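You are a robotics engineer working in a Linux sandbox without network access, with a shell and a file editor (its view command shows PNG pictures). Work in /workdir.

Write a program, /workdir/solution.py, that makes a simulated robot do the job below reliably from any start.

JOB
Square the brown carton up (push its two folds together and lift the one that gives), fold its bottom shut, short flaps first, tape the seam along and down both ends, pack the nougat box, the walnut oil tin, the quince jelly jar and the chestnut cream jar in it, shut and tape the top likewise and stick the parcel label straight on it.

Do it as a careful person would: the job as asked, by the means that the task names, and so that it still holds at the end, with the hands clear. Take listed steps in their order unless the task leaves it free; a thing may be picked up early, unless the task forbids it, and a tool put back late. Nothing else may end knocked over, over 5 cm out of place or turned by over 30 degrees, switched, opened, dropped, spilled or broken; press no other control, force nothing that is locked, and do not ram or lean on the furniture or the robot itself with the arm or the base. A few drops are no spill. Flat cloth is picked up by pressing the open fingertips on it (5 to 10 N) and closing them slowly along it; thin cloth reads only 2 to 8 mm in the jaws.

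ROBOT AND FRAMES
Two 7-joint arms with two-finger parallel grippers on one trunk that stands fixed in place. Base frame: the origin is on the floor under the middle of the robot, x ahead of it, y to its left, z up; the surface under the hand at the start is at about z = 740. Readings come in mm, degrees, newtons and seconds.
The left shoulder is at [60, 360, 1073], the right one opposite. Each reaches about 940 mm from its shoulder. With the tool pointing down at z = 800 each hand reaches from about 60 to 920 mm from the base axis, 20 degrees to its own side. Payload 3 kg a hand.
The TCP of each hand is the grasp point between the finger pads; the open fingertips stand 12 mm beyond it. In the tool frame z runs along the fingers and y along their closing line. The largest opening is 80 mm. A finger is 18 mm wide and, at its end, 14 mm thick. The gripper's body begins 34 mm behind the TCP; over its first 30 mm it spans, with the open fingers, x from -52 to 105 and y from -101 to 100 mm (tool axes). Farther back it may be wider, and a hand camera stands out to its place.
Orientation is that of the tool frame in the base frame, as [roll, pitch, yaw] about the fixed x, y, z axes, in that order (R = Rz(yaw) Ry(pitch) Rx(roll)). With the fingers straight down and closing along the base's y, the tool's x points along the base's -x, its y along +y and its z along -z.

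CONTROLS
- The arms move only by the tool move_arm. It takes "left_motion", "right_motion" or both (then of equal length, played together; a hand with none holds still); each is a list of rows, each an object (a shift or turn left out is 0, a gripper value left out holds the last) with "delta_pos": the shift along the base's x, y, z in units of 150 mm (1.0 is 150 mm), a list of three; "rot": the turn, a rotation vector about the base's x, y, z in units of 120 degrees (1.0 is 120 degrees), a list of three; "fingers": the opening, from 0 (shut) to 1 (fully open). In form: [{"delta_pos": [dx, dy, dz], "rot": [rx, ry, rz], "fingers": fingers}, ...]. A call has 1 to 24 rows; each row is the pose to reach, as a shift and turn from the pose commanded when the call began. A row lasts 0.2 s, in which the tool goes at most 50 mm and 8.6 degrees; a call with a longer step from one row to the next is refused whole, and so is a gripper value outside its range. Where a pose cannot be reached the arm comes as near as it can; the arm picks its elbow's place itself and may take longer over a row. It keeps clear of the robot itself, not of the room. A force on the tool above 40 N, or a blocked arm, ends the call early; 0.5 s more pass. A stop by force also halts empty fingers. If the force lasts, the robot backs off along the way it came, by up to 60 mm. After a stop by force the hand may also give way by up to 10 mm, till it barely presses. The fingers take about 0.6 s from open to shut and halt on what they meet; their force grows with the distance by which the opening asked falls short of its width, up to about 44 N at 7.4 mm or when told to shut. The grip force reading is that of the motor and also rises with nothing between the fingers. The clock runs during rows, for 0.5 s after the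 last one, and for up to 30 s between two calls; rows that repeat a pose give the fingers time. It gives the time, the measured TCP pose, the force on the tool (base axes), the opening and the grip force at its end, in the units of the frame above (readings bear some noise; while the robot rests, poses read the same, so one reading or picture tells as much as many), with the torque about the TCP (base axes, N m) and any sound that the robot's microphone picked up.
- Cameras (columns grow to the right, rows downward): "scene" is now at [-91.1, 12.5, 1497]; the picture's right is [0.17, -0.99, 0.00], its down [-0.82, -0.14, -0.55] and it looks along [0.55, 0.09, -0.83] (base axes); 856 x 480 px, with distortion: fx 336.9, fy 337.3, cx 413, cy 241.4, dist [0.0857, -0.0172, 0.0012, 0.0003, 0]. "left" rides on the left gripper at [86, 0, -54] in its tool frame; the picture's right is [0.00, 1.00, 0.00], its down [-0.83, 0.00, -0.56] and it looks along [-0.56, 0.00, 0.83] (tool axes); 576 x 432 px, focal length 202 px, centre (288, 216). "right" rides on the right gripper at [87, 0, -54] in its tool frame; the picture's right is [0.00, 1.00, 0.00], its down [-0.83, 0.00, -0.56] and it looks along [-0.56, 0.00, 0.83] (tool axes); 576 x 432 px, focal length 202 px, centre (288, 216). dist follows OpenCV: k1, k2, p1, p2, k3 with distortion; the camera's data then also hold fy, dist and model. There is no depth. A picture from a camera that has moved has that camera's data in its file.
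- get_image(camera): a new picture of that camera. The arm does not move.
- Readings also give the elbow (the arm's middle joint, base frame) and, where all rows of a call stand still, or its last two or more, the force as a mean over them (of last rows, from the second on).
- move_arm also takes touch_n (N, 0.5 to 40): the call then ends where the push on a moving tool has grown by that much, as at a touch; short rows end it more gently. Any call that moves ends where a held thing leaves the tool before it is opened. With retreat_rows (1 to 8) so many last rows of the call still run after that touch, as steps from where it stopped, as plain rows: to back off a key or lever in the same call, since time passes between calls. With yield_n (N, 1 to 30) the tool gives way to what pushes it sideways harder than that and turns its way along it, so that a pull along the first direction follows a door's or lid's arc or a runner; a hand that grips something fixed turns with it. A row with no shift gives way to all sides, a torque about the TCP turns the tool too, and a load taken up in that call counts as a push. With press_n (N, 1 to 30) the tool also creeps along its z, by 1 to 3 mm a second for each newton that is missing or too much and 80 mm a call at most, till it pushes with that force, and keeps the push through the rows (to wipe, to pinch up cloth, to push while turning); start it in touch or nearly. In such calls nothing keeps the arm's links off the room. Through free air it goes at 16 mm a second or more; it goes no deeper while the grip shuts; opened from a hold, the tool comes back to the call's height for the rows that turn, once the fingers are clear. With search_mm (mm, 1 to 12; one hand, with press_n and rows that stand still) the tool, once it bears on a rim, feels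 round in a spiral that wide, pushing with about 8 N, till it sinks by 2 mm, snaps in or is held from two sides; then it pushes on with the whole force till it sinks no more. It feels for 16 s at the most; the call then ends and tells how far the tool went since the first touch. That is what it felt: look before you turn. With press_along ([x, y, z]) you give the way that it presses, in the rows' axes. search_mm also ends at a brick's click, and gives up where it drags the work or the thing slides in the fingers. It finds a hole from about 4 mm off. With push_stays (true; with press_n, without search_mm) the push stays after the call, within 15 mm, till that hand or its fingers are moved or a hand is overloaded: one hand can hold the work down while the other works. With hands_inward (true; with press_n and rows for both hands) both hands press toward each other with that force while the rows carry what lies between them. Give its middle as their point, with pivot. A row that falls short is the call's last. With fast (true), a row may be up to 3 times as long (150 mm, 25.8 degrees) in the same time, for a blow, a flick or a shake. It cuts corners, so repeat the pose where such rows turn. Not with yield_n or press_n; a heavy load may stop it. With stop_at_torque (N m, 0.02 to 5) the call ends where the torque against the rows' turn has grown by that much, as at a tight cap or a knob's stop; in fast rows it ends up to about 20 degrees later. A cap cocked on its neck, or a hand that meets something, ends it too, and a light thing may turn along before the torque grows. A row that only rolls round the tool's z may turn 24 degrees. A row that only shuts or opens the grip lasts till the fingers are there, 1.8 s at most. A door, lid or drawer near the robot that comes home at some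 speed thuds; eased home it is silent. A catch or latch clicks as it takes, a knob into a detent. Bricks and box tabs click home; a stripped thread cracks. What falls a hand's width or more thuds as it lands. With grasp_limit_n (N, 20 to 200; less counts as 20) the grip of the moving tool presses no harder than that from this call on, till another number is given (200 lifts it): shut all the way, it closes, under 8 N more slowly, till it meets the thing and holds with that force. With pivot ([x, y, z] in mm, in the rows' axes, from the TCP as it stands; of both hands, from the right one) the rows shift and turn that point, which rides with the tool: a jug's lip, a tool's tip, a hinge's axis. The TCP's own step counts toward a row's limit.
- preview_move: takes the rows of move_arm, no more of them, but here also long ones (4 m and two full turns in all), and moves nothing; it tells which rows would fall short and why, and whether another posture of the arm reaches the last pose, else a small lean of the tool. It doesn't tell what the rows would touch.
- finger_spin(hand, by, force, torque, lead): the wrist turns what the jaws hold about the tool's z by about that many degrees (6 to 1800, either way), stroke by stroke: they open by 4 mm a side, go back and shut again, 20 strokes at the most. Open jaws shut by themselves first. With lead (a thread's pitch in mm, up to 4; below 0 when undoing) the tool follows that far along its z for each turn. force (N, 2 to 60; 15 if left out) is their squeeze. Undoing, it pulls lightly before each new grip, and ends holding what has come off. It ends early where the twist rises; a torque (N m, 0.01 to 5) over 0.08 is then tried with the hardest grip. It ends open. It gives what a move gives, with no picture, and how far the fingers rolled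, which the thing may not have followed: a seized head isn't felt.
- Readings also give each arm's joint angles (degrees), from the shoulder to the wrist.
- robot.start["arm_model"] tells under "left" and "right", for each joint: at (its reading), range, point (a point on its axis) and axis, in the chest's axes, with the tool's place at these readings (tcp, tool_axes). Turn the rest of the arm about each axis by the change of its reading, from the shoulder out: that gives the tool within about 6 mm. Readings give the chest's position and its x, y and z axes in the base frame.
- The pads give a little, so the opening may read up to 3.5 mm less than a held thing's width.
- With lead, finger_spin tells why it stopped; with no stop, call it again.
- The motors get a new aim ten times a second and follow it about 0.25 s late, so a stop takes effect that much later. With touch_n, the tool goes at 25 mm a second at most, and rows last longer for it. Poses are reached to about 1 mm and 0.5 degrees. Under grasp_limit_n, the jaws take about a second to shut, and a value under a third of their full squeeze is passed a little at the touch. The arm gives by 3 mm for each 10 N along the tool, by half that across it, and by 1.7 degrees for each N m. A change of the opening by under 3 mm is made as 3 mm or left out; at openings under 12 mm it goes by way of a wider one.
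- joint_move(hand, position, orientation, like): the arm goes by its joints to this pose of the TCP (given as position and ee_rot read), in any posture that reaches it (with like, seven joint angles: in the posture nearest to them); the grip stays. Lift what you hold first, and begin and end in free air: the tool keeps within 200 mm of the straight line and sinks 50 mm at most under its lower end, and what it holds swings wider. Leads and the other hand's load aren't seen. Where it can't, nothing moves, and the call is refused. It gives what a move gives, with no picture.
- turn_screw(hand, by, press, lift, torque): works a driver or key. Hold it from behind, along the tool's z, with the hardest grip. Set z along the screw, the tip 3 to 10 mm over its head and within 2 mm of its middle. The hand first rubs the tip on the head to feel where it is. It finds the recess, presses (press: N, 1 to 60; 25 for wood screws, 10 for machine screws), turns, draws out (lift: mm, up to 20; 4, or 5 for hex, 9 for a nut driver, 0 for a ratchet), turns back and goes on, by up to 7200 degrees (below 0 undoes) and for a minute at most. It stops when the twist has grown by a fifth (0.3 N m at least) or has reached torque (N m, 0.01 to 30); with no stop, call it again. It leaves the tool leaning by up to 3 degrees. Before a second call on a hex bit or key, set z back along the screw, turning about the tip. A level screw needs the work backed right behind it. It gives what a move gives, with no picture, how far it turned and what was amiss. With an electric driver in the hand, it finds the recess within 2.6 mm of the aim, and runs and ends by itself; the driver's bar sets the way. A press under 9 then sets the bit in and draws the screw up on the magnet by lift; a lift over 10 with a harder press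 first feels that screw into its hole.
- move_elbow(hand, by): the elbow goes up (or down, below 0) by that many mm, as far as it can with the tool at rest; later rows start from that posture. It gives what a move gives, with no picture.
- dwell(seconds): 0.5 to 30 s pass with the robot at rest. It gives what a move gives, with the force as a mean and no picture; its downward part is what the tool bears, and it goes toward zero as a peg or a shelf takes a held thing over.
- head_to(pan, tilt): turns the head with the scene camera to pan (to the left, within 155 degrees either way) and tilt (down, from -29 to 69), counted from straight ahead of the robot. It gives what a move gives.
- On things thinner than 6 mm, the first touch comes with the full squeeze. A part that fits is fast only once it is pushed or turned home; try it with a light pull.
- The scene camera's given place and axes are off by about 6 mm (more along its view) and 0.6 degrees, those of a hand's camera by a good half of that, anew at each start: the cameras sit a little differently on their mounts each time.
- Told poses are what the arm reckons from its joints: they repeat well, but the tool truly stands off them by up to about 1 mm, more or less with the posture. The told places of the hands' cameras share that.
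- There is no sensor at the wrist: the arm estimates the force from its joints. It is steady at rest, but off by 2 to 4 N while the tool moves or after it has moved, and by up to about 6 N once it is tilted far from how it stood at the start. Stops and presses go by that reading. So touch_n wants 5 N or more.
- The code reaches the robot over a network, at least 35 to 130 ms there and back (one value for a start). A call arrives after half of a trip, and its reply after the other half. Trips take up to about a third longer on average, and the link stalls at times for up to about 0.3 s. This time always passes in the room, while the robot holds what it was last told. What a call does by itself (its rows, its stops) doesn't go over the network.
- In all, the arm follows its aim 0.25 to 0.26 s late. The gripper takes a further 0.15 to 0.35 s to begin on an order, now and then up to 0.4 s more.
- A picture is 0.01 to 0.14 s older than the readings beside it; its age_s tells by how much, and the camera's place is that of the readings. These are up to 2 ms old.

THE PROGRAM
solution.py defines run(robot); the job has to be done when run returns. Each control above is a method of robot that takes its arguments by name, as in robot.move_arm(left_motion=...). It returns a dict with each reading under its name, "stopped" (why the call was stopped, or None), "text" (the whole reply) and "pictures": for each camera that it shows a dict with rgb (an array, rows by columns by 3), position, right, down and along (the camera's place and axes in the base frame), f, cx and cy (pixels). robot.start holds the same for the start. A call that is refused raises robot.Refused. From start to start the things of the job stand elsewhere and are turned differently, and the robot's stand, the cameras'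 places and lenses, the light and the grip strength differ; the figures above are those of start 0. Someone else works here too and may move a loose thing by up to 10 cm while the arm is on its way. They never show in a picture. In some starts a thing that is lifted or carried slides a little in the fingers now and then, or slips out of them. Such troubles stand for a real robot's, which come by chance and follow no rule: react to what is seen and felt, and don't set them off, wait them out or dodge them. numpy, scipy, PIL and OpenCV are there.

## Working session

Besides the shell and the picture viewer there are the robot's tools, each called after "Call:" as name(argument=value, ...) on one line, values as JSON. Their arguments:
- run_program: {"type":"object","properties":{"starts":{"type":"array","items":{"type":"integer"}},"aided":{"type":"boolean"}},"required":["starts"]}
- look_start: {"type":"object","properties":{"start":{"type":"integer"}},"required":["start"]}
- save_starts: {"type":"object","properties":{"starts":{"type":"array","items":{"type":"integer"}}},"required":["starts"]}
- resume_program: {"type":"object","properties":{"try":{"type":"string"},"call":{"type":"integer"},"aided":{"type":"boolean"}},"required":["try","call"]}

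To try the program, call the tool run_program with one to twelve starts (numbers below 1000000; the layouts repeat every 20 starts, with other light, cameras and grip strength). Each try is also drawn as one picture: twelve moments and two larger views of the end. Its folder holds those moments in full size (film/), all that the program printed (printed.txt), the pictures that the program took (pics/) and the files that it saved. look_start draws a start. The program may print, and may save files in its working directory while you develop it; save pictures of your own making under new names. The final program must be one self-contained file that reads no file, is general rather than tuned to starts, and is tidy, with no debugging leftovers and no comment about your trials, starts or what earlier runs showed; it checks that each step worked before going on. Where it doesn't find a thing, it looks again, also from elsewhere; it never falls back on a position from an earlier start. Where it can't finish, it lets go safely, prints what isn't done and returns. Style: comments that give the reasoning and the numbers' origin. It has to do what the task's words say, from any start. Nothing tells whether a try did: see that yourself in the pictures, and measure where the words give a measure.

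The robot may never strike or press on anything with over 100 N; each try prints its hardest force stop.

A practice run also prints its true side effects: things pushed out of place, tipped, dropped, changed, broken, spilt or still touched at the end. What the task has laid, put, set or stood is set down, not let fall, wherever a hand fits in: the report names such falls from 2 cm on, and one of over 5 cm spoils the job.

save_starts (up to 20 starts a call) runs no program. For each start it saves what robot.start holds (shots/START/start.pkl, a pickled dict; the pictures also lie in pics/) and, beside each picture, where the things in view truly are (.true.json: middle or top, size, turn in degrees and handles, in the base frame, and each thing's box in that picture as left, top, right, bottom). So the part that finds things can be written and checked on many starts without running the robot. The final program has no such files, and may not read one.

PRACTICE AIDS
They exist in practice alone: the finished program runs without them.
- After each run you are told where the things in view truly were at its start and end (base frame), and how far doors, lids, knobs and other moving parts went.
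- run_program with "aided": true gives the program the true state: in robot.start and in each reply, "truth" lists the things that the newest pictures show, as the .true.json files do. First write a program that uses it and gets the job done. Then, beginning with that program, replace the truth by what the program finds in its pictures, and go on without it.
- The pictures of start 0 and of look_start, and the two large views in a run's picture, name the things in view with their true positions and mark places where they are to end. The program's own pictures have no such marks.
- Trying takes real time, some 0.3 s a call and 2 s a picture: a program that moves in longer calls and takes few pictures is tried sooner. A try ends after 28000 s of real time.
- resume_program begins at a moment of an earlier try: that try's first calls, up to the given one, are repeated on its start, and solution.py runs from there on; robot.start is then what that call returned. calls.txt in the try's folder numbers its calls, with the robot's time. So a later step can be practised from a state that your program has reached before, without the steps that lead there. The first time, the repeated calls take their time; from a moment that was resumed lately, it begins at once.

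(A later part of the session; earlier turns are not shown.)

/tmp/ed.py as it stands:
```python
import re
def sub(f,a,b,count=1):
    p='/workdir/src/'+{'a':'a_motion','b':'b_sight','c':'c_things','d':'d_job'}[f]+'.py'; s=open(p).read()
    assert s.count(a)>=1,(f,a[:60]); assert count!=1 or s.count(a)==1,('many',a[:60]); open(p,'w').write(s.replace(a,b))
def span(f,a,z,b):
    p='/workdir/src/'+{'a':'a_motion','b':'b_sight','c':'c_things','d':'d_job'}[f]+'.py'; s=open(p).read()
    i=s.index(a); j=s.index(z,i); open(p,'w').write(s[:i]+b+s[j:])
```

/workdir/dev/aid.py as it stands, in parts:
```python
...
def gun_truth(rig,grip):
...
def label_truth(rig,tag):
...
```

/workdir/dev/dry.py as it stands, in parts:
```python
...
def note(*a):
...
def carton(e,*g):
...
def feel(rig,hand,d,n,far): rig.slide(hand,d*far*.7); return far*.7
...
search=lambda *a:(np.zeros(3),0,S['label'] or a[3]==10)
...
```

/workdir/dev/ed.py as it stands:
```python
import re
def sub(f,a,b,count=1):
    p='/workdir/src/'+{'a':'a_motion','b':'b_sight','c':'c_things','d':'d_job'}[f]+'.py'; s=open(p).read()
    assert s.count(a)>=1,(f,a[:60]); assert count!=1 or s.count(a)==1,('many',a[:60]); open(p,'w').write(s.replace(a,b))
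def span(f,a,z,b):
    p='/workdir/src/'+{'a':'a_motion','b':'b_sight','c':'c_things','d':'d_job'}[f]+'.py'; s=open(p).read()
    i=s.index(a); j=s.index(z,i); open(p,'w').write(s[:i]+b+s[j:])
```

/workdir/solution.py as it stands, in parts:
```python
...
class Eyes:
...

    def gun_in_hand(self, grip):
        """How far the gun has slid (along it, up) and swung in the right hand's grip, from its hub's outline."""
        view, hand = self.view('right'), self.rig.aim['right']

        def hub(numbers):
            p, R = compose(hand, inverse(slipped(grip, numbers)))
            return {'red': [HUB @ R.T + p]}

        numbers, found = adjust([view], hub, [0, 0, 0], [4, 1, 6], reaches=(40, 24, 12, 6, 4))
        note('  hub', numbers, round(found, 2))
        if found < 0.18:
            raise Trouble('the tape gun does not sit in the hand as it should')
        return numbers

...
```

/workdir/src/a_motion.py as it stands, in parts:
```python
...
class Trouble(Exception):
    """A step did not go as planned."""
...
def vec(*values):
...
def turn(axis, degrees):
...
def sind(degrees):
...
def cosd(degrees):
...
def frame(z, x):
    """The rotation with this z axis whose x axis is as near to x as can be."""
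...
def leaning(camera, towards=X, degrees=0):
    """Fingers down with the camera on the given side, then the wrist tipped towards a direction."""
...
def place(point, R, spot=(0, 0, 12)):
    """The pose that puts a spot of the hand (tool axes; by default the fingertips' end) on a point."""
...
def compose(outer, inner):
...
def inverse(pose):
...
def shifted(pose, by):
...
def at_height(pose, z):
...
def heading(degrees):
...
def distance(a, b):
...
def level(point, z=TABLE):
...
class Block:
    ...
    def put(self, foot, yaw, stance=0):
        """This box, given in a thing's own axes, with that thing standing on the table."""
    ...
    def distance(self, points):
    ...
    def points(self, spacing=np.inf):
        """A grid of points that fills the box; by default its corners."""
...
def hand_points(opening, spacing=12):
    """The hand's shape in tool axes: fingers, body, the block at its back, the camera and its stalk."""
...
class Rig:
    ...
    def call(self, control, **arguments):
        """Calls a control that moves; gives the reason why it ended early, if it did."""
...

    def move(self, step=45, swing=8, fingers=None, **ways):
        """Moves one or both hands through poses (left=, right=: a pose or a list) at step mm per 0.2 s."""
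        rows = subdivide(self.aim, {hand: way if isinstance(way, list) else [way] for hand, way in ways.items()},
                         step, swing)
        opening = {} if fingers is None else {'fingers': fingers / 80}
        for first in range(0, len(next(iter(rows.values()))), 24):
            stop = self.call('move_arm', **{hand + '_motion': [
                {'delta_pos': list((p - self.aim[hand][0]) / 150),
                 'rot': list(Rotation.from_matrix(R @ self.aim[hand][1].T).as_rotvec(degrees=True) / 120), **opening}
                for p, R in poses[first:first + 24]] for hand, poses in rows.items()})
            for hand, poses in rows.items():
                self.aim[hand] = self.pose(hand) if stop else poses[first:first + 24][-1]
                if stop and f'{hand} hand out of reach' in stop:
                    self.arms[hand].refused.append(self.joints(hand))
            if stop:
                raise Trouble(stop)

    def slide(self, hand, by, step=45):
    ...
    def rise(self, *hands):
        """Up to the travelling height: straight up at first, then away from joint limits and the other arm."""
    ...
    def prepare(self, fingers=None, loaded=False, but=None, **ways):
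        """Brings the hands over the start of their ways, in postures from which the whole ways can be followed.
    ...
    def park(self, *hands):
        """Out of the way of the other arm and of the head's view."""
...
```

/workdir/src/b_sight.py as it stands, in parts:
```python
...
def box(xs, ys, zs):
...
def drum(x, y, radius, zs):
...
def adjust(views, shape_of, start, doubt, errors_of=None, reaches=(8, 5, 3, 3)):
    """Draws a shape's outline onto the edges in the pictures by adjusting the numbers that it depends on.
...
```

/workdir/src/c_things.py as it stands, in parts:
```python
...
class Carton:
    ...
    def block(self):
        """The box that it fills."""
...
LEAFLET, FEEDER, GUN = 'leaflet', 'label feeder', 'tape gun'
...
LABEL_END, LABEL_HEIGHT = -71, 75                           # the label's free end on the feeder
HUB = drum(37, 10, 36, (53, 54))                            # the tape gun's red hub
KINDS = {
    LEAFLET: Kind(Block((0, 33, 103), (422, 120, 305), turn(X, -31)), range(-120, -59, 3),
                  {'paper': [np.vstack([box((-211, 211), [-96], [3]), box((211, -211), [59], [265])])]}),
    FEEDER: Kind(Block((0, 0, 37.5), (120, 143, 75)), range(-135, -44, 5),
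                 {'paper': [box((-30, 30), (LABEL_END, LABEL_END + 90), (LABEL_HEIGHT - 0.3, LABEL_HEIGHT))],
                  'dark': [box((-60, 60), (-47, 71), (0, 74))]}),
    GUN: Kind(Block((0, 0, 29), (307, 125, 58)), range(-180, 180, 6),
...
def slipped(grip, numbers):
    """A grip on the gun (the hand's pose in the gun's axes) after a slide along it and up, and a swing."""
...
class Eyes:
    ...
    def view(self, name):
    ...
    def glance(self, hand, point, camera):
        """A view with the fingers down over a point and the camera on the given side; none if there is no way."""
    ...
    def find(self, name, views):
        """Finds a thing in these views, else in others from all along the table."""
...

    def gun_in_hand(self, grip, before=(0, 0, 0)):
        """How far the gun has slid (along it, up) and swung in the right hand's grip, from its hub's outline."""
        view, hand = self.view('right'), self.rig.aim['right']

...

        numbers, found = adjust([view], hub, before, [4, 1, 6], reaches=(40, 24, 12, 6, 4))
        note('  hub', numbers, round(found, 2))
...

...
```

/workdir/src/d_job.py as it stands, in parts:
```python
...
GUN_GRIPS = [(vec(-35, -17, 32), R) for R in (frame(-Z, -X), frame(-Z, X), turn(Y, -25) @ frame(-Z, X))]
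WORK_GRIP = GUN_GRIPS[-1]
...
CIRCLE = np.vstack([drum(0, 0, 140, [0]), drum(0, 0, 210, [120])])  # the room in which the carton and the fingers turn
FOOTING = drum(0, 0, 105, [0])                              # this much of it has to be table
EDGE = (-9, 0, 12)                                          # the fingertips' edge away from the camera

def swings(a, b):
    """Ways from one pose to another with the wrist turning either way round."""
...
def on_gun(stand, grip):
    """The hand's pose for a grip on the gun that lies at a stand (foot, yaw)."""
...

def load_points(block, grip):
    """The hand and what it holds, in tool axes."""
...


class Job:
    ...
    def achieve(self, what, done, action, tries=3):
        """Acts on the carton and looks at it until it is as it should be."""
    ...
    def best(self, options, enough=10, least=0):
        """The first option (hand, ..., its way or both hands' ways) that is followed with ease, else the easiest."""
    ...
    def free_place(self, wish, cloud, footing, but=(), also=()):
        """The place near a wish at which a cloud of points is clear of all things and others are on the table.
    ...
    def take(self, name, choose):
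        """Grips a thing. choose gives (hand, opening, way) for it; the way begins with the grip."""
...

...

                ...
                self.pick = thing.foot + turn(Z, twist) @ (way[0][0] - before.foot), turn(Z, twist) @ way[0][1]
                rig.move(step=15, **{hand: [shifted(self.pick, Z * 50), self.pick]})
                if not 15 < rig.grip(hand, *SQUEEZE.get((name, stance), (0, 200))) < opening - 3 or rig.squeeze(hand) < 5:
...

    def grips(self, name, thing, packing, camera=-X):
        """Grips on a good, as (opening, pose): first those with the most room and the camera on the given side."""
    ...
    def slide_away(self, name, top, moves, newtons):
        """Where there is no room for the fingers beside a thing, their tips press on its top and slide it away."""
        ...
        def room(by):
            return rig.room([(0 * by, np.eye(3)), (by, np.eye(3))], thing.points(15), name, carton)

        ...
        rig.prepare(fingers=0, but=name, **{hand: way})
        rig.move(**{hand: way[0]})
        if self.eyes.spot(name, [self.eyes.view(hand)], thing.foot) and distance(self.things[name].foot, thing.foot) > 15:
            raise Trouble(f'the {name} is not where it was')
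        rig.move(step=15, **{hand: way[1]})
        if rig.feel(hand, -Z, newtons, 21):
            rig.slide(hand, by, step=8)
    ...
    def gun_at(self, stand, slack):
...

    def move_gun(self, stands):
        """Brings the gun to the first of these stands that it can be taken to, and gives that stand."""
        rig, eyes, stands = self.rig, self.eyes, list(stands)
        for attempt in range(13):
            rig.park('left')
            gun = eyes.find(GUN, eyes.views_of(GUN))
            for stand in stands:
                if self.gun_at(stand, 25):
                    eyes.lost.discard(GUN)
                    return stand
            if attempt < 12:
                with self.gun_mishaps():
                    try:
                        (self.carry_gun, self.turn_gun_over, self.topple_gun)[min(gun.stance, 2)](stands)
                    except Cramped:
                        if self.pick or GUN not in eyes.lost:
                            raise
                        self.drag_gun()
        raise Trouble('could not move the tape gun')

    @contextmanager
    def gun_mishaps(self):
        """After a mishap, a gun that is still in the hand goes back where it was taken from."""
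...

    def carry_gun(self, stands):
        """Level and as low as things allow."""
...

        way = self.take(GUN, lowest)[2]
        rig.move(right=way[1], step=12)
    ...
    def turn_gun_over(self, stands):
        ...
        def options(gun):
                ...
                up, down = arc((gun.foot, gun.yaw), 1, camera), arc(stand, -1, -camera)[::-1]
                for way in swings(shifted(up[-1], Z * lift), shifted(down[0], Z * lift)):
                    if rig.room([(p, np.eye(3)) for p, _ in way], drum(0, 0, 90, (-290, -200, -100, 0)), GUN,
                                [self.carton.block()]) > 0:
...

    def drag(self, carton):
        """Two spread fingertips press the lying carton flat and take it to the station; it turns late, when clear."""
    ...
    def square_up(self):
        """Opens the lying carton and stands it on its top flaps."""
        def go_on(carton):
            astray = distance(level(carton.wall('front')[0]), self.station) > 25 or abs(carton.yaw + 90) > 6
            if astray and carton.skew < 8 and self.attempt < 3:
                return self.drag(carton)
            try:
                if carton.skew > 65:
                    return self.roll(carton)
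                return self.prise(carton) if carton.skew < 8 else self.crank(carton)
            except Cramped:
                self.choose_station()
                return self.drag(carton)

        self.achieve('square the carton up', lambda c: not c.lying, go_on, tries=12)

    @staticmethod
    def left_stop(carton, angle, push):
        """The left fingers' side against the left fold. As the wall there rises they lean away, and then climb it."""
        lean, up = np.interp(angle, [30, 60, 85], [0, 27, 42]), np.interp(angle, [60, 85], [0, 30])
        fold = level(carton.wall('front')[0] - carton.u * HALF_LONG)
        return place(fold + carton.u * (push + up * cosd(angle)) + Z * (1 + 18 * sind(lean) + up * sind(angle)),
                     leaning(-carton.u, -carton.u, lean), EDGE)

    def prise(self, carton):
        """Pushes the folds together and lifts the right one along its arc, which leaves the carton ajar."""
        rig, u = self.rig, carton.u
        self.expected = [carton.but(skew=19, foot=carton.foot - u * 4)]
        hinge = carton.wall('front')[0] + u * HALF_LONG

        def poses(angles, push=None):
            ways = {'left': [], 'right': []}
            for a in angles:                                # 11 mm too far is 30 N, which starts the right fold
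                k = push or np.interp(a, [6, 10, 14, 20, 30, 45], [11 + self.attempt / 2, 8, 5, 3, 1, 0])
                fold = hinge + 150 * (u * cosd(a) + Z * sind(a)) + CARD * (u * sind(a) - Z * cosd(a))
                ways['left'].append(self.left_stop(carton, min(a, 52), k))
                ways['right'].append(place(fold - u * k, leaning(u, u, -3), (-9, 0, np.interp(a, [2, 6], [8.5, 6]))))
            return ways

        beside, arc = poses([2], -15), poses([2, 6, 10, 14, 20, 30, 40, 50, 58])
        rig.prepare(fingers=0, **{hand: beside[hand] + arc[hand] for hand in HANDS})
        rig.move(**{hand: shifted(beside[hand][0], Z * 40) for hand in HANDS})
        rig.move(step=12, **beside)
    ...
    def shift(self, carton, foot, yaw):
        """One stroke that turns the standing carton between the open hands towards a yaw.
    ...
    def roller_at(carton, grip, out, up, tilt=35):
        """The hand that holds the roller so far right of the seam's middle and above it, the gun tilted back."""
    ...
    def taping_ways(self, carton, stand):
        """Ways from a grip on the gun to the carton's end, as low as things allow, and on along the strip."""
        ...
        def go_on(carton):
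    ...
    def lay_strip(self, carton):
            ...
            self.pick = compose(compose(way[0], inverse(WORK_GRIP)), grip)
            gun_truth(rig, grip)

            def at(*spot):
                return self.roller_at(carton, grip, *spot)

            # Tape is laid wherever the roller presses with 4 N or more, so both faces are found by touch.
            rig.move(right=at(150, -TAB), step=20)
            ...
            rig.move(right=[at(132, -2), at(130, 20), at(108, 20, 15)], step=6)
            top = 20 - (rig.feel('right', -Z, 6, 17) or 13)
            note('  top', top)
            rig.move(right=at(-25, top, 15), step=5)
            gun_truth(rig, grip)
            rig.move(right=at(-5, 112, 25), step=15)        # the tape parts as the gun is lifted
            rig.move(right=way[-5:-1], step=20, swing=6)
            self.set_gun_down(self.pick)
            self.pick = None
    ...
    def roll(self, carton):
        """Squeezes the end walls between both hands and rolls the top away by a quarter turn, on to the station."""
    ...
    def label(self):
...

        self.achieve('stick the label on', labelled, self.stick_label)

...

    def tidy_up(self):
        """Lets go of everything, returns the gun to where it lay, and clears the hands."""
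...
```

```bash
cd /workdir; grep -h -B3 -A3 "MOVED" runs/095_start22/log.txt | cut -c1-170; echo; grep -H "MOVED" runs/0[89]*/log.txt | cut -c6-120; grep -n "MOVED #" runs/095_start22/log.txt | head -1 | grep -o "#[0-9]*"
```

```text
  best 1 12
  plan left (12, False, array([  23.,  -34.,  -19.,  143.,  -21.,   63., -123.]))
  spot nougat box [452.9 354.4  41. ] 0.84 0.99 ERR [-1.1  0.4] 0.0
  MOVED #571 nougat box [454.0, 354.0, 757.0] [407.0, 381.0, 757.0]
  #571 STOP stopped in row 6 (left hand): the force on the tool passed its limit at 40 N (the readings are from after the stop); the commanded pose is now the mea
TROUBLE pack the nougat box stopped in row 6 (left hand): the force on the tool passed its limit at 40 N (the readings are from after the stop); the commanded pose is now
  plan left (34, False, array([-31., -31.,   0., 140.,   0.,  71., -31.]))
--
  hub [0.3 2.7 1.5] 0.61
  hub [1.2 2.8 1.7] 0.59
    gun in hand: centre err [1.5 0.3 0.2] roller side err -1.3 [-1.  0. -3.]
  MOVED #825 red tape gun [641.0, -403.0, 887.0] [632.0, -388.0, 886.0]
  wall 120.5
  top 9.5
    gun in hand: centre err [1.6 0.6 0.4] roller side err 0.5 [3. 0. 6.]

084_start6/log.txt:  MOVED #560 nougat box [549.0, 222.0, 757.0] [539.0, 249.0, 757.0]
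084_start6/log.txt:  MOVED #836 red tape gun [618.0, -408.0, 880.0] [609.0, -393.0, 880.0]
084_start6/log.txt:  MOVED #968 red tape gun [624.0, -407.0, 879.0] [614.0, -392.0, 880.0]
086_start19/log.txt:  MOVED #637 nougat box [628.0, 192.0, 756.0] [600.0, 52.0, 756.0]
086_start19/log.txt:  MOVED #962 red tape gun [753.0, -404.0, 889.0] [744.0, -388.0, 888.0]
086_start19/log.txt:  MOVED #1089 red tape gun [737.0, -410.0, 889.0] [726.0, -396.0, 888.0]
086_start4/log.txt:  MOVED #572 walnut oil tin [371.0, 79.0, 773.0] [351.0, 99.0, 773.0]
086_start4/log.txt:  MOVED #573 walnut oil tin [351.0, 99.0, 773.0] [335.0, 116.0, 773.0]
086_start4/log.txt:  MOVED #607 nougat box [411.0, 174.0, 756.0] [409.0, 10.0, 757.0]
086_start4/log.txt:  MOVED #887 red tape gun [620.0, -408.0, 889.0] [611.0, -392.0, 889.0]
088_start23/log.txt:  MOVED #927 red tape gun [628.0, -392.0, 888.0] [620.0, -376.0, 887.0]
088_start27/log.txt:  MOVED #825 red tape gun [622.0, -413.0, 888.0] [612.0, -398.0, 888.0]
088_start27/log.txt:  MOVED #963 red tape gun [620.0, -411.0, 888.0] [610.0, -396.0, 888.0]
088_start28/log.txt:  MOVED #900 red tape gun [632.0, -409.0, 889.0] [623.0, -394.0, 888.0]
088_start28/log.txt:  MOVED #1036 red tape gun [627.0, -410.0, 888.0] [617.0, -395.0, 887.0]
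088_start29/log.txt:  MOVED #604 nougat box [557.0, 164.0, 757.0] [547.0, 318.0, 757.0]
088_start29/log.txt:  MOVED #880 red tape gun [644.0, -403.0, 888.0] [636.0, -388.0, 887.0]
088_start29/log.txt:  MOVED #1019 red tape gun [629.0, -409.0, 888.0] [618.0, -394.0, 889.0]
088_start35/log.txt:  MOVED #71 nougat box [538.0, 51.0, 757.0] [539.0, 236.0, 757.0]
088_start35/log.txt:  MOVED #72 nougat box [539.0, 236.0, 757.0] [540.0, 267.0, 757.0]
090_start27/log.txt:  MOVED #115 stamps tin [865.0, -720.0, 763.0] [872.0, -710.0, 763.0]
095_start20/log.txt:  MOVED #819 red tape gun [578.0, -409.0, 889.0] [569.0, -393.0, 888.0]
095_start20/log.txt:  MOVED #954 red tape gun [580.0, -405.0, 888.0] [570.0, -390.0, 888.0]
095_start21/log.txt:  MOVED #612 nougat box [369.0, 122.0, 757.0] [329.0, 204.0, 757.0]
095_start21/log.txt:  MOVED #644 nougat box [329.0, 204.0, 757.0] [369.0, 28.0, 757.0]
095_start21/log.txt:  MOVED #645 nougat box [369.0, 28.0, 757.0] [378.0, -9.0, 757.0]
095_start21/log.txt:  MOVED #916 red tape gun [504.0, -340.0, 887.0] [495.0, -324.0, 887.0]
095_start21/log.txt:  MOVED #1046 red tape gun [503.0, -339.0, 887.0] [493.0, -323.0, 887.0]
095_start22/log.txt:  MOVED #571 nougat box [454.0, 354.0, 757.0] [407.0, 381.0, 757.0]
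095_start22/log.txt:  MOVED #825 red tape gun [641.0, -403.0, 887.0] [632.0, -388.0, 886.0]
095_start23/log.txt:  MOVED #792 red tape gun [637.0, -403.0, 887.0] [628.0, -388.0, 888.0]
095_start23/log.txt:  MOVED #924 red tape gun [630.0, -404.0, 886.0] [620.0, -389.0, 887.0]
095_start24/log.txt:  MOVED #591 nougat box [411.0, 174.0, 757.0] [397.0, 179.0, 757.0]
095_start24/log.txt:  MOVED #615 nougat box [397.0, 179.0, 757.0] [370.0, 188.0, 757.0]
095_start24/log.txt:  MOVED #865 red tape gun [619.0, -408.0, 887.0] [610.0, -392.0, 887.0]
095_start24/log.txt:  MOVED #999 red tape gun [611.0, -407.0, 886.0] [601.0, -392.0, 886.0]
095_start26/log.txt:  MOVED #566 nougat box [549.0, 222.0, 757.0] [541.0, 250.0, 757.0]
095_start26/log.txt:  MOVED #821 red tape gun [620.0, -413.0, 886.0] [611.0, -398.0, 886.0]
095_start26/log.txt:  MOVED #954 red tape gun [627.0, -406.0, 886.0] [616.0, -391.0, 886.0]
095_start30/log.txt:  MOVED #812 red tape gun [638.0, -408.0, 886.0] [630.0, -392.0, 887.0]
095_start30/log.txt:  MOVED #947 red tape gun [640.0, -402.0, 887.0] [630.0, -388.0, 888.0]
095_start31/log.txt:  MOVED #853 red tape gun [622.0, -414.0, 888.0] [613.0, -399.0, 887.0]
095_start31/log.txt:  MOVED #985 red tape gun [630.0, -403.0, 887.0] [620.0, -388.0, 887.0]
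095_start34/log.txt:  MOVED #293 red tape gun [439.0, -849.0, 769.0] [450.0, -835.0, 769.0]
095_start34/log.txt:  MOVED #395 red tape gun [532.0, -651.0, 769.0] [534.0, -637.0, 769.0]
095_start35/log.txt:  MOVED #72 nougat box [538.0, 51.0, 757.0] [539.0, 236.0, 757.0]
095_start35/log.txt:  MOVED #73 nougat box [539.0, 236.0, 757.0] [539.0, 268.0, 757.0]
095_start35/log.txt:  MOVED #94 quince jelly jar [450.0, 1.0, 771.0] [533.0, -2.0, 771.0]
095_start35/log.txt:  MOVED #901 red tape gun [624.0, -406.0, 888.0] [616.0, -391.0, 888.0]
095_start35/log.txt:  MOVED #1034 red tape gun [622.0, -406.0, 888.0] [612.0, -392.0, 888.0]
#571
```

```bash
cd /workdir; python3 - <<'E'
exec(open('/workdir/dev/ed.py').read())
sub('c',"def gun_in_hand(self, grip, before=(0, 0, 0)):","def gun_in_hand(self, grip):")
sub('c',"adjust([view], hub, before, [4, 1, 6]","adjust([view], hub, [0, 0, 0], [4, 1, 6]")
sub('a',"""    def move(self, step=45, swing=8, fingers=None, **ways):
        \"\"\"Moves one or both hands through poses (left=, right=: a pose or a list) at step mm per 0.2 s.\"\"\"""","""    def move(self, step=45, swing=8, wary=False, **ways):
        \"\"\"Moves one or both hands through poses (left=, right=: a pose or a list) at step mm per 0.2 s.

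        A wary move ends at a touch of 15 N, which is well above the force reading's error.
        \"\"\"""")
sub('a',"""        opening = {} if fingers is None else {'fingers': fingers / 80}
        for first in range(0, len(next(iter(rows.values()))), 24):
            stop = self.call('move_arm', **{hand + '_motion': [""","""        for first in range(0, len(next(iter(rows.values()))), 24):
            stop = self.call('move_arm', **({'touch_n': 15} if wary else {}), **{hand + '_motion': [""")
sub('a',"""as_rotvec(degrees=True) / 120), **opening}""","""as_rotvec(degrees=True) / 120)}""")
sub('d',"rig.move(step=15, **{hand: [shifted(self.pick, Z * 50), self.pick]})","rig.move(step=15, wary=True, **{hand: [shifted(self.pick, Z * 50), self.pick]})")

span('d',"    def move_gun(self, stands):","    @contextmanager","""    def move_gun(self, stands):
        \"\"\"Brings the gun to the first of these stands that it can be taken to, and gives that stand.\"\"\"
        rig, eyes, stands = self.rig, self.eyes, list(stands)
        for attempts_left in range(12, -1, -1):
            rig.park('left')
            gun = eyes.find(GUN, [eyes.view('right'), eyes.view('scene')])
            for stand in stands:
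                if self.gun_at(stand, 25):
                    eyes.lost.discard(GUN)
                    return stand
            if attempts_left:
                with self.gun_mishaps():
                    try:
                        (self.carry_gun, self.turn_gun_over, self.topple_gun)[min(gun.stance, 2)](stands)
                    except Cramped:
                        if self.pick:
                            raise
                        self.drag_gun(stands)
        raise Trouble('could not move the tape gun')

""")
span('d',"    def carry_gun(self, stands):","        way = self.take(GUN, lowest)","""    def room_at_gun(self, way, opening=60):
        \"\"\"True if the hand can come down on the start of a way near the gun and follow it.\"\"\"
        return self.rig.room([shifted(way[0], Z * 250)] + way, hand_points(opening), GUN, [self.carton.block()]) > 2

    def carry_gun(self, stands):
        \"\"\"Level and as low as things allow.\"\"\"
        rig = self.rig

        def options(gun, lift):
            for grip, stand in product(GUN_GRIPS, stands):
                start, end = on_gun((gun.foot, gun.yaw), grip), on_gun(stand, grip)
                for way in swings(shifted(start, Z * lift), shifted(end, Z * lift)) * self.room_at_gun([start]):
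                    if rig.room(way, load_points(KINDS[GUN].body, grip), GUN, [self.carton.block()]) > 8:
                        yield 'right', 60, [start] + way + [end, at_height(end, 1000)]

        def lowest(gun):
            with suppress(Cramped):
                return self.best(options(gun, 30), least=2)
            return self.best(options(gun, 130))

""")
sub('d',"""        return self.rig.room([shifted(way[0], Z * 250)] + way, hand_points(opening), GUN, [self.carton.block()]) > 2""",
"""        way = [shifted(way[0], Z * 250)] + way
        return bool(self.rig.room(way, hand_points(opening), GUN, [self.carton.block()]) > 2)""")
sub('d',"""                for way in swings(shifted(up[-1], Z * lift), shifted(down[0], Z * lift)):
""","""                for way in swings(shifted(up[-1], Z * lift), shifted(down[0], Z * lift)) * self.room_at_gun(up):
""")
sub('d',"""    def drag(self, carton):""","""    def topple_gun(self, stands):
        \"\"\"The gun that stands on edge is pushed over by the top of its roll; where there is room, hub upward.\"\"\"
        rig, gun = self.rig, self.things[GUN]
        tail, hub = -heading(gun.yaw), gun.axes[:, 2]

        def options():
            for push, camera in product((-hub, hub), (tail, hub, -hub, -tail)):
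                fallen = KINDS[GUN].body.put(gun.foot + push * 85, gun.yaw)
                way = [place(roll_of(gun) + push * out + Z * up, leaning(camera, tail, 25))
                       for out, up in ((-62, 130), (-62, 34), (25, 34), (25, 130))]
                if (self.eyes.table.distance(fallen.centre) < -70 and self.room_at_gun(way, 0)
                        and rig.room([STILL], fallen.points(30), GUN, [self.carton.block()]) > -15):
                    yield 'right', way

        way = self.best(options(), 3)[1]
        rig.prepare(fingers=0, but=GUN, right=way)
        self.look_again(GUN, 'right', way[0])
        rig.move(right=way[1], step=15, wary=True)
        rig.move(right=way[2], step=5)
        rig.move(right=way[3], step=15)
        rig.rise('right')

    def drag_gun(self, stands):
        \"\"\"Slides the gun out into the open, and rather towards a stand.\"\"\"
        gun = self.things[GUN]

        def merit(by):
            room = self.rig.room([shifted(STILL, by)], gun.points(30), GUN, [self.carton.block()])
            inside = 50 - self.eyes.table.distance(gun.points() + by).max()
            return min(room, inside, 90) - distance(gun.foot + by, stands[0][0]) / 10

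        moves = sorted((heading(a) * far for a in range(0, 360, 30) for far in (70, 140)), key=merit, reverse=True)
        self.slide_away(GUN, roll_of(gun) + Z * (54 if gun.stance > 1 else 25), moves[:12], 10)

    def drag(self, carton):""")
sub('d',"""def load_points(""","""def roll_of(gun):
    \"\"\"The middle of the gun's tape roll.\"\"\"
    return gun.centre + gun.axes @ vec(37, 10, 0)


def load_points(""")
sub('d',"""EDGE = (-9, 0, 12) ""","""STILL = np.zeros(3), np.eye(3)
EDGE = (-9, 0, 12) """)
sub('d',"rig.room([(0 * by, np.eye(3)), (by, np.eye(3))], thing.points(15), name, carton)","rig.room([STILL, shifted(STILL, by)], thing.points(15), name, carton)")
sub('d',"""        rig.move(**{hand: way[0]})
        if self.eyes.spot(name, [self.eyes.view(hand)], thing.foot) and distance(self.things[name].foot, thing.foot) > 15:
            raise Trouble(f'the {name} is not where it was')
        rig.move(step=15, **{hand: way[1]})
""","""        self.look_again(name, hand, way[0])
        rig.move(step=15, wary=True, **{hand: way[1]})
""")
sub('d',"""    def grips(self, name, thing""","""    def look_again(self, name, hand, pose):
        \"\"\"Makes sure from close by that a thing has not been moved or misjudged.\"\"\"
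        before = self.things[name]
        self.rig.move(**{hand: pose})
        self.eyes.spot(name, [self.eyes.view(hand)], before.foot)
        if distance(self.things[name].foot, before.foot) > 12 or self.things[name].stance != before.stance:
            raise Trouble(f'the {name} is not as it seemed')

    def grips(self, name, thing""")

span('d',"        with self.gun_mishaps():\n            way = self.take(GUN, lambda gun: self.best(self.taping_ways","            # Tape is laid","""
        def look():
            \"\"\"The gun may slide or swing in the fingers; it is steered by where it is now.\"\"\"
            nonlocal grip
            grip = slipped(grip, self.eyes.gun_in_hand(grip) - lying)
            self.pick = compose(compose(way[0], inverse(WORK_GRIP)), grip)
            gun_truth(rig, grip)

        def at(*spot):
            return self.roller_at(carton, grip, *spot)

        with self.gun_mishaps():
            way = self.take(GUN, lambda gun: self.best(self.taping_ways(carton, (gun.foot, gun.yaw))))[2]
            grip, lying = WORK_GRIP, self.eyes.gun_in_hand(WORK_GRIP)
            rig.move(right=way[1], step=8)
            rig.move(right=way[2:4], step=20, swing=6)
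            look()
""")
sub('d',"""            top = 20 - (rig.feel('right', -Z, 6, 17) or 13)
""","""            look()
            rig.move(right=at(108, 20, 15), step=6)
            top = 20 - (rig.feel('right', -Z, 6, 17) or 13)
""")
sub('d',"""            gun_truth(rig, grip)
            rig.move(right=at(-5, 112, 25), step=15)        # the tape parts as the gun is lifted
""","""            rig.move(right=at(-5, 112, 25), step=15)        # the tape parts as the gun is lifted
            look()
""")

span('d',"        self.achieve('stick the label on', labelled","    def tidy_up(self):","""        def go_on(carton):
            feeder = self.things[FEEDER]
            if pinch and search(self.eyes.views, {'paper': [LABEL]}, feeder.foot, 10, [feeder.yaw])[2] < 0.4:
                return self.lay_label(carton, *pinch)
            try:
                pinch[:] = self.draw_label(carton)
            except Cramped:                                 # the carton stands too near the feeder
                foot = self.free_place(carton.foot - Y * 110, CIRCLE, FOOTING * 0.9)
                self.shift(carton, carton.foot if foot is None else foot, -85)

        pinch = []
        self.achieve('stick the label on', labelled, go_on, tries=8)

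    @staticmethod
    def holding_label(point, forward, slope, camera, askew):
        \"\"\"The left hand with the label's end at a point. The hand may come askew in the label's plane.\"\"\"
        R = frame(forward * cosd(slope) - Z * sind(slope), np.cross(forward, Z) * camera) @ turn(Y, askew * camera)
        return place(point, R)

    def laying_ways(self, carton, camera, askew):
        \"\"\"The label's places, in the middle of a long flap as the leaflet shows it, and the left hand's ways there.\"\"\"
        spots = (-8, 120), (-8, 66), (-8, 52), (-12, 46), (-16, 40), (-43, 40), (-63, 45), (-125, 80), (-125, 160)
        for middle in (carton.top + carton.v * side for side in (-37, 37)):
            way = [self.holding_label(middle + carton.u * (along - abs(askew) / 4) + Z * up, carton.u, 48, camera, askew)
                   for along, up in spots]
            if self.rig.room(way, hand_points(16)) > 3:
                yield middle, way

    def draw_label(self, carton):
        \"\"\"The left hand pinches the label's free end and draws it off the feeder. Gives how it holds it.\"\"\"
        rig, eyes = self.rig, self.eyes
        rig.park('right')
        feeder = eyes.find(FEEDER, eyes.glance('left', level(self.things[FEEDER].foot - X * 70, 940), -X) or eyes.views)
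        into = heading(feeder.yaw + 90)

        def options():
            for askew, camera in product((0, -25, -38, 25), (1, -1)):
                end = feeder.foot + into * (LABEL_END + 16 - abs(askew) / 15) + Z * (LABEL_HEIGHT + 6)
                way = [self.holding_label(end + into * along + Z * up, into, 35, camera, askew)
                       for along, up in ((-50, 10), (0, 0), (-90, 36), (-90, 150))]
                if rig.room([shifted(way[0], Z * 200)] + way, hand_points(50), FEEDER, [carton.block()]) > 6:
                    for _, onward in self.laying_ways(carton, camera, askew):
                        yield 'left', (camera, askew), way + onward

        _, pinch, way = self.best(options(), 8, least=2)
        note('  option', pinch)
        rig.prepare(fingers=50, but=FEEDER, left=way)
        rig.move(left=way[0])
        rig.move(left=way[1], step=8, wary=True)
        rig.grip('left', 0)
        label_truth(rig, 'pinched')
        rig.move(left=way[2], step=5)
        rig.move(left=way[3], step=20)
        label_truth(rig, 'drawn')
        return pinch

    def lay_label(self, carton, *pinch):
        \"\"\"The left hand lets the label's far end down on the carton, and the right one presses it on from there.\"\"\"
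        rig, u = self.rig, carton.u

        def over(along, up):
            return place(middle + u * along + Z * up, leaning(u, u, 29), (9, 0, 12))

        def options():
            nonlocal middle
            for middle, way in self.laying_ways(carton, *pinch):
                yield middle, {'left': way, 'right': [over(150, 100)] * 5 + [over(33, 0)] * 4}

        def dab(along):
            rig.move(right=over(along, 20))
            rig.slide('right', -Z * 16, step=6)
            rig.feel('right', -Z, 8, 12)

        middle = None
        middle, ways = self.best(options(), 8)
        way = ways['left']
        rig.grip('left', 0)
        rig.prepare(**ways)
        rig.grip('right', 14)
        rig.move(left=way[0], right=ways['right'][0], step=25)
        rig.move(left=way[1], step=12)
        rig.move(left=way[2:5], step=4)
        label_truth(rig, 'laid')
        dab(33)                                             # now that it sticks there, it peels off the lower finger
        rig.grip('left', 16)
        rig.move(left=way[5:7], step=4)
        rig.move(left=way[7:], step=15)
        rig.park('left')
        for along in (12, -12, -36):
            rig.slide('right', Z * 20, step=10)
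            dab(along)
        rig.slide('right', Z * 40, step=10)
        label_truth(rig, 'dabbed')

""")
sub('d',"""        def over(along, up):
            return place(middle + u * along + Z * up, leaning(u, u, 29), (9, 0, 12))

        def options():
            nonlocal middle
            for middle, way in self.laying_ways(carton, *pinch):
                yield middle, {'left': way, 'right': [over(150, 100)] * 5 + [over(33, 0)] * 4}

        def dab(along):
            rig.move(right=over(along, 20))
            rig.slide('right', -Z * 16, step=6)
            rig.feel('right', -Z, 8, 12)

        middle = None
        middle, ways = self.best(options(), 8)
""","""        def on(point):
            return place(point, leaning(u, u, 29), (9, 0, 12))

        def dab(along):
            rig.move(right=on(middle + u * along + Z * 20))
            rig.slide('right', -Z * 16, step=6)
            rig.feel('right', -Z, 8, 12)

        middle, ways = self.best(((spot, {'left': way, 'right': [on(spot + u * 150 + Z * 100)] * 5 + [on(spot + u * 33)] * 4})
                                  for spot, way in self.laying_ways(carton, *pinch)), 8)
""")
sub('c',"""HUB = drum(""","""LABEL = box((-30, 30), (LABEL_END, LABEL_END + 90), (LABEL_HEIGHT - 0.3, LABEL_HEIGHT))
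HUB = drum(""")
sub('c',"""                 {'paper': [box((-30, 30), (LABEL_END, LABEL_END + 90), (LABEL_HEIGHT - 0.3, LABEL_HEIGHT))],
                  'dark': [box((-60, 60), (-47, 71), (0, 74))]}),""","""                 {'paper': [LABEL], 'dark': [box((-60, 60), (-47, 71), (0, 74))]}),""")
E
grep -n "move(.*fingers" src/*.py; sed -n '60,$p' dev/dry.py
```

```text
    def joint_move(s,hand,position,orientation,like):
        if s.w[hand]==22: OUT.append('loaded swing in '+caller())
        s.cmd[hand]=(np.array(position),Rotation.from_euler('xyz',orientation,degrees=True).as_matrix()); s.q[hand]=np.radians([like]); return s.rep()
    def __getattr__(s,k): return lambda **kw:s.rep()
def survey(e):
    L=S['L']; e.table=Block((0,0,0),(720,1400,2000)).put(L['table'],0); S['things']=e.things
    L.setdefault(LEAFLET,(L['table']+X*140,-90))
    for n in KINDS: e.things[n]=KINDS[n].body.put(*L[n])
    e.things['oddments']=Block((250,-535,60),(110,170,120)).put(L['table'],0); e.rig.park(*HANDS); return Carton(*L['flat'],lying=True,skew=2)
def carton(e,*g):
    e.overview(g[0].foot); return g[0]
Eyes.survey=survey; Eyes.carton=carton; Eyes.view=lambda e,n:namedtuple("V","name")(n); Eyes.spot=lambda *a,**k:True; Eyes.find=lambda e,n,v:e.things[n]; Eyes.gun_in_hand=lambda e,g:np.zeros(3)
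Eyes.taped=lambda e,views,*a:S['tape'][-1] if views is e.views else len(views)>0 or OUT.append('no glance at tab')
def wrapm(name,after):
    f=getattr(Job,name)
    def g(job,*a): r=f(job,*a); after(job,*a); return r
    g.__name__=name; setattr(Job,name,g)
wrapm('lay_strip',lambda j,c:S['tape'].update({1:1}))
wrapm('shift',lambda j,c,f,y:y<-180 and j.expected[0].yaw>c.yaw and S['tape'].update({1:S['tape'][-1],-1:S['tape'][1]}))
wrapm('tape',lambda j:S['tape'].update({1:0,-1:0}))
wrapm('stick_label',lambda j,c:S.update(label=1))
def _cg(j,stands):
    f=compose(j.rig.last_low,inverse(j.pick)); g=j.things[GUN]; p,R=compose(f,(g.foot,turn(Z,g.yaw))); j.things[GUN]=KINDS[GUN].body.put(p,bearing(R[:,0])); OUT.append('gun %s %.0f'%(p[:2].round(),j.things[GUN].yaw))
wrapm('carry_gun',_cg); wrapm('set_gun_down',lambda j,p:setattr(j.rig,'last_low',p))
def why(rig,hand,rows,others):
    arm=rig.arms[hand]; q=arm.postures(rows[0],rig.joints(hand))
    if not len(q): return 'unreachable start %s'%rows[0][0]
    j,r,trail=arm.follow(q,rows,others); ease=np.minimum(j,r); k=ease.argmax(); T=trail[k]; prev=np.vstack([q[k],T[:-1]])
    terms={}
    for i,(p,o) in enumerate(zip(rows,others)):
        x=T[i:i+1]; m=np.degrees(np.minimum(x-arm.limits[:,0],arm.limits[:,1]-x))[0]; m[3]=min(m[3]+8,(np.degrees(x[0,3])-33)/2)
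        e0=arm.ease(x,None)[1][0]; e1=arm.ease(x,o)[1][0]
        t={'j%d'%(m.argmin()+1):m.min(),'miss':40-20*arm.solve(prev[i:i+1],p,2)[1][0],'jump':55-np.degrees(np.abs(x-prev[i]).max())}
        if e0<m.min()-.01: t['room']=e0
        if e1<min(e0,m.min())-.01: t['other']=e1
        n=min(t,key=t.get); terms[i]=(t[n],n)
    i=next(i for i in terms if terms[i][0]<=max(0,min(v[0] for v in terms.values()))+.01)
    return '%s %.0f row %d/%d at %s q %s'%(terms[i][1],ease[k],i,len(rows),rows[i][0].round(),np.degrees(T[i]).round())
_prep=Rig.prepare
def prep(rig,fingers=None,loaded=False,but=None,**ways):
    if os.environ.get('WHY'):
        rig.rise(*ways); rows=rig.rows_for(ways); C=rig.choices(rows,loaded)
        for h,p in C.items():
            if not p or p[0][0]<3: len([o for o in OUT if 'WHY' in o])<3 and OUT.append('\n   WHY %s %s %s\n'%(caller(),h,why(rig,h,rows[h],rig.arms['right'].obstacle(C['right'][0][2]) if h=='left' and len(C)>1 else rig.standing_by(h,len(rows[h])))))
    return _prep(rig,fingers,loaded,but,**ways)
Rig.prepare=prep
def feel(rig,hand,d,n,far): rig.slide(hand,d*far*.7); return far*.7
Rig.feel=feel
search=lambda *a:(np.zeros(3),0,S['label'] or a[3]==10)
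save_job=lambda j,k:S.update(job=j); tr=gun_truth=good_truth=label_truth=lambda *a:None
for n in map(int,sys.argv[1:]):
    S.update(L=LAY[n],tape={1:0,-1:0},label=0,things={}); OUT.clear(); d=Dry(n); t=time.time(); run(d)
    sys.stdout.write('%d (%.0fs): %s | HITS %s\n'%(n,time.time()-t,'; '.join(dict.fromkeys(OUT)),d.hits)); sys.stdout.flush()
    if os.environ.get('EXT'): sys.stdout.write(str({k:np.round(v) for k,v in S['ext'].items()})+'\n')
```

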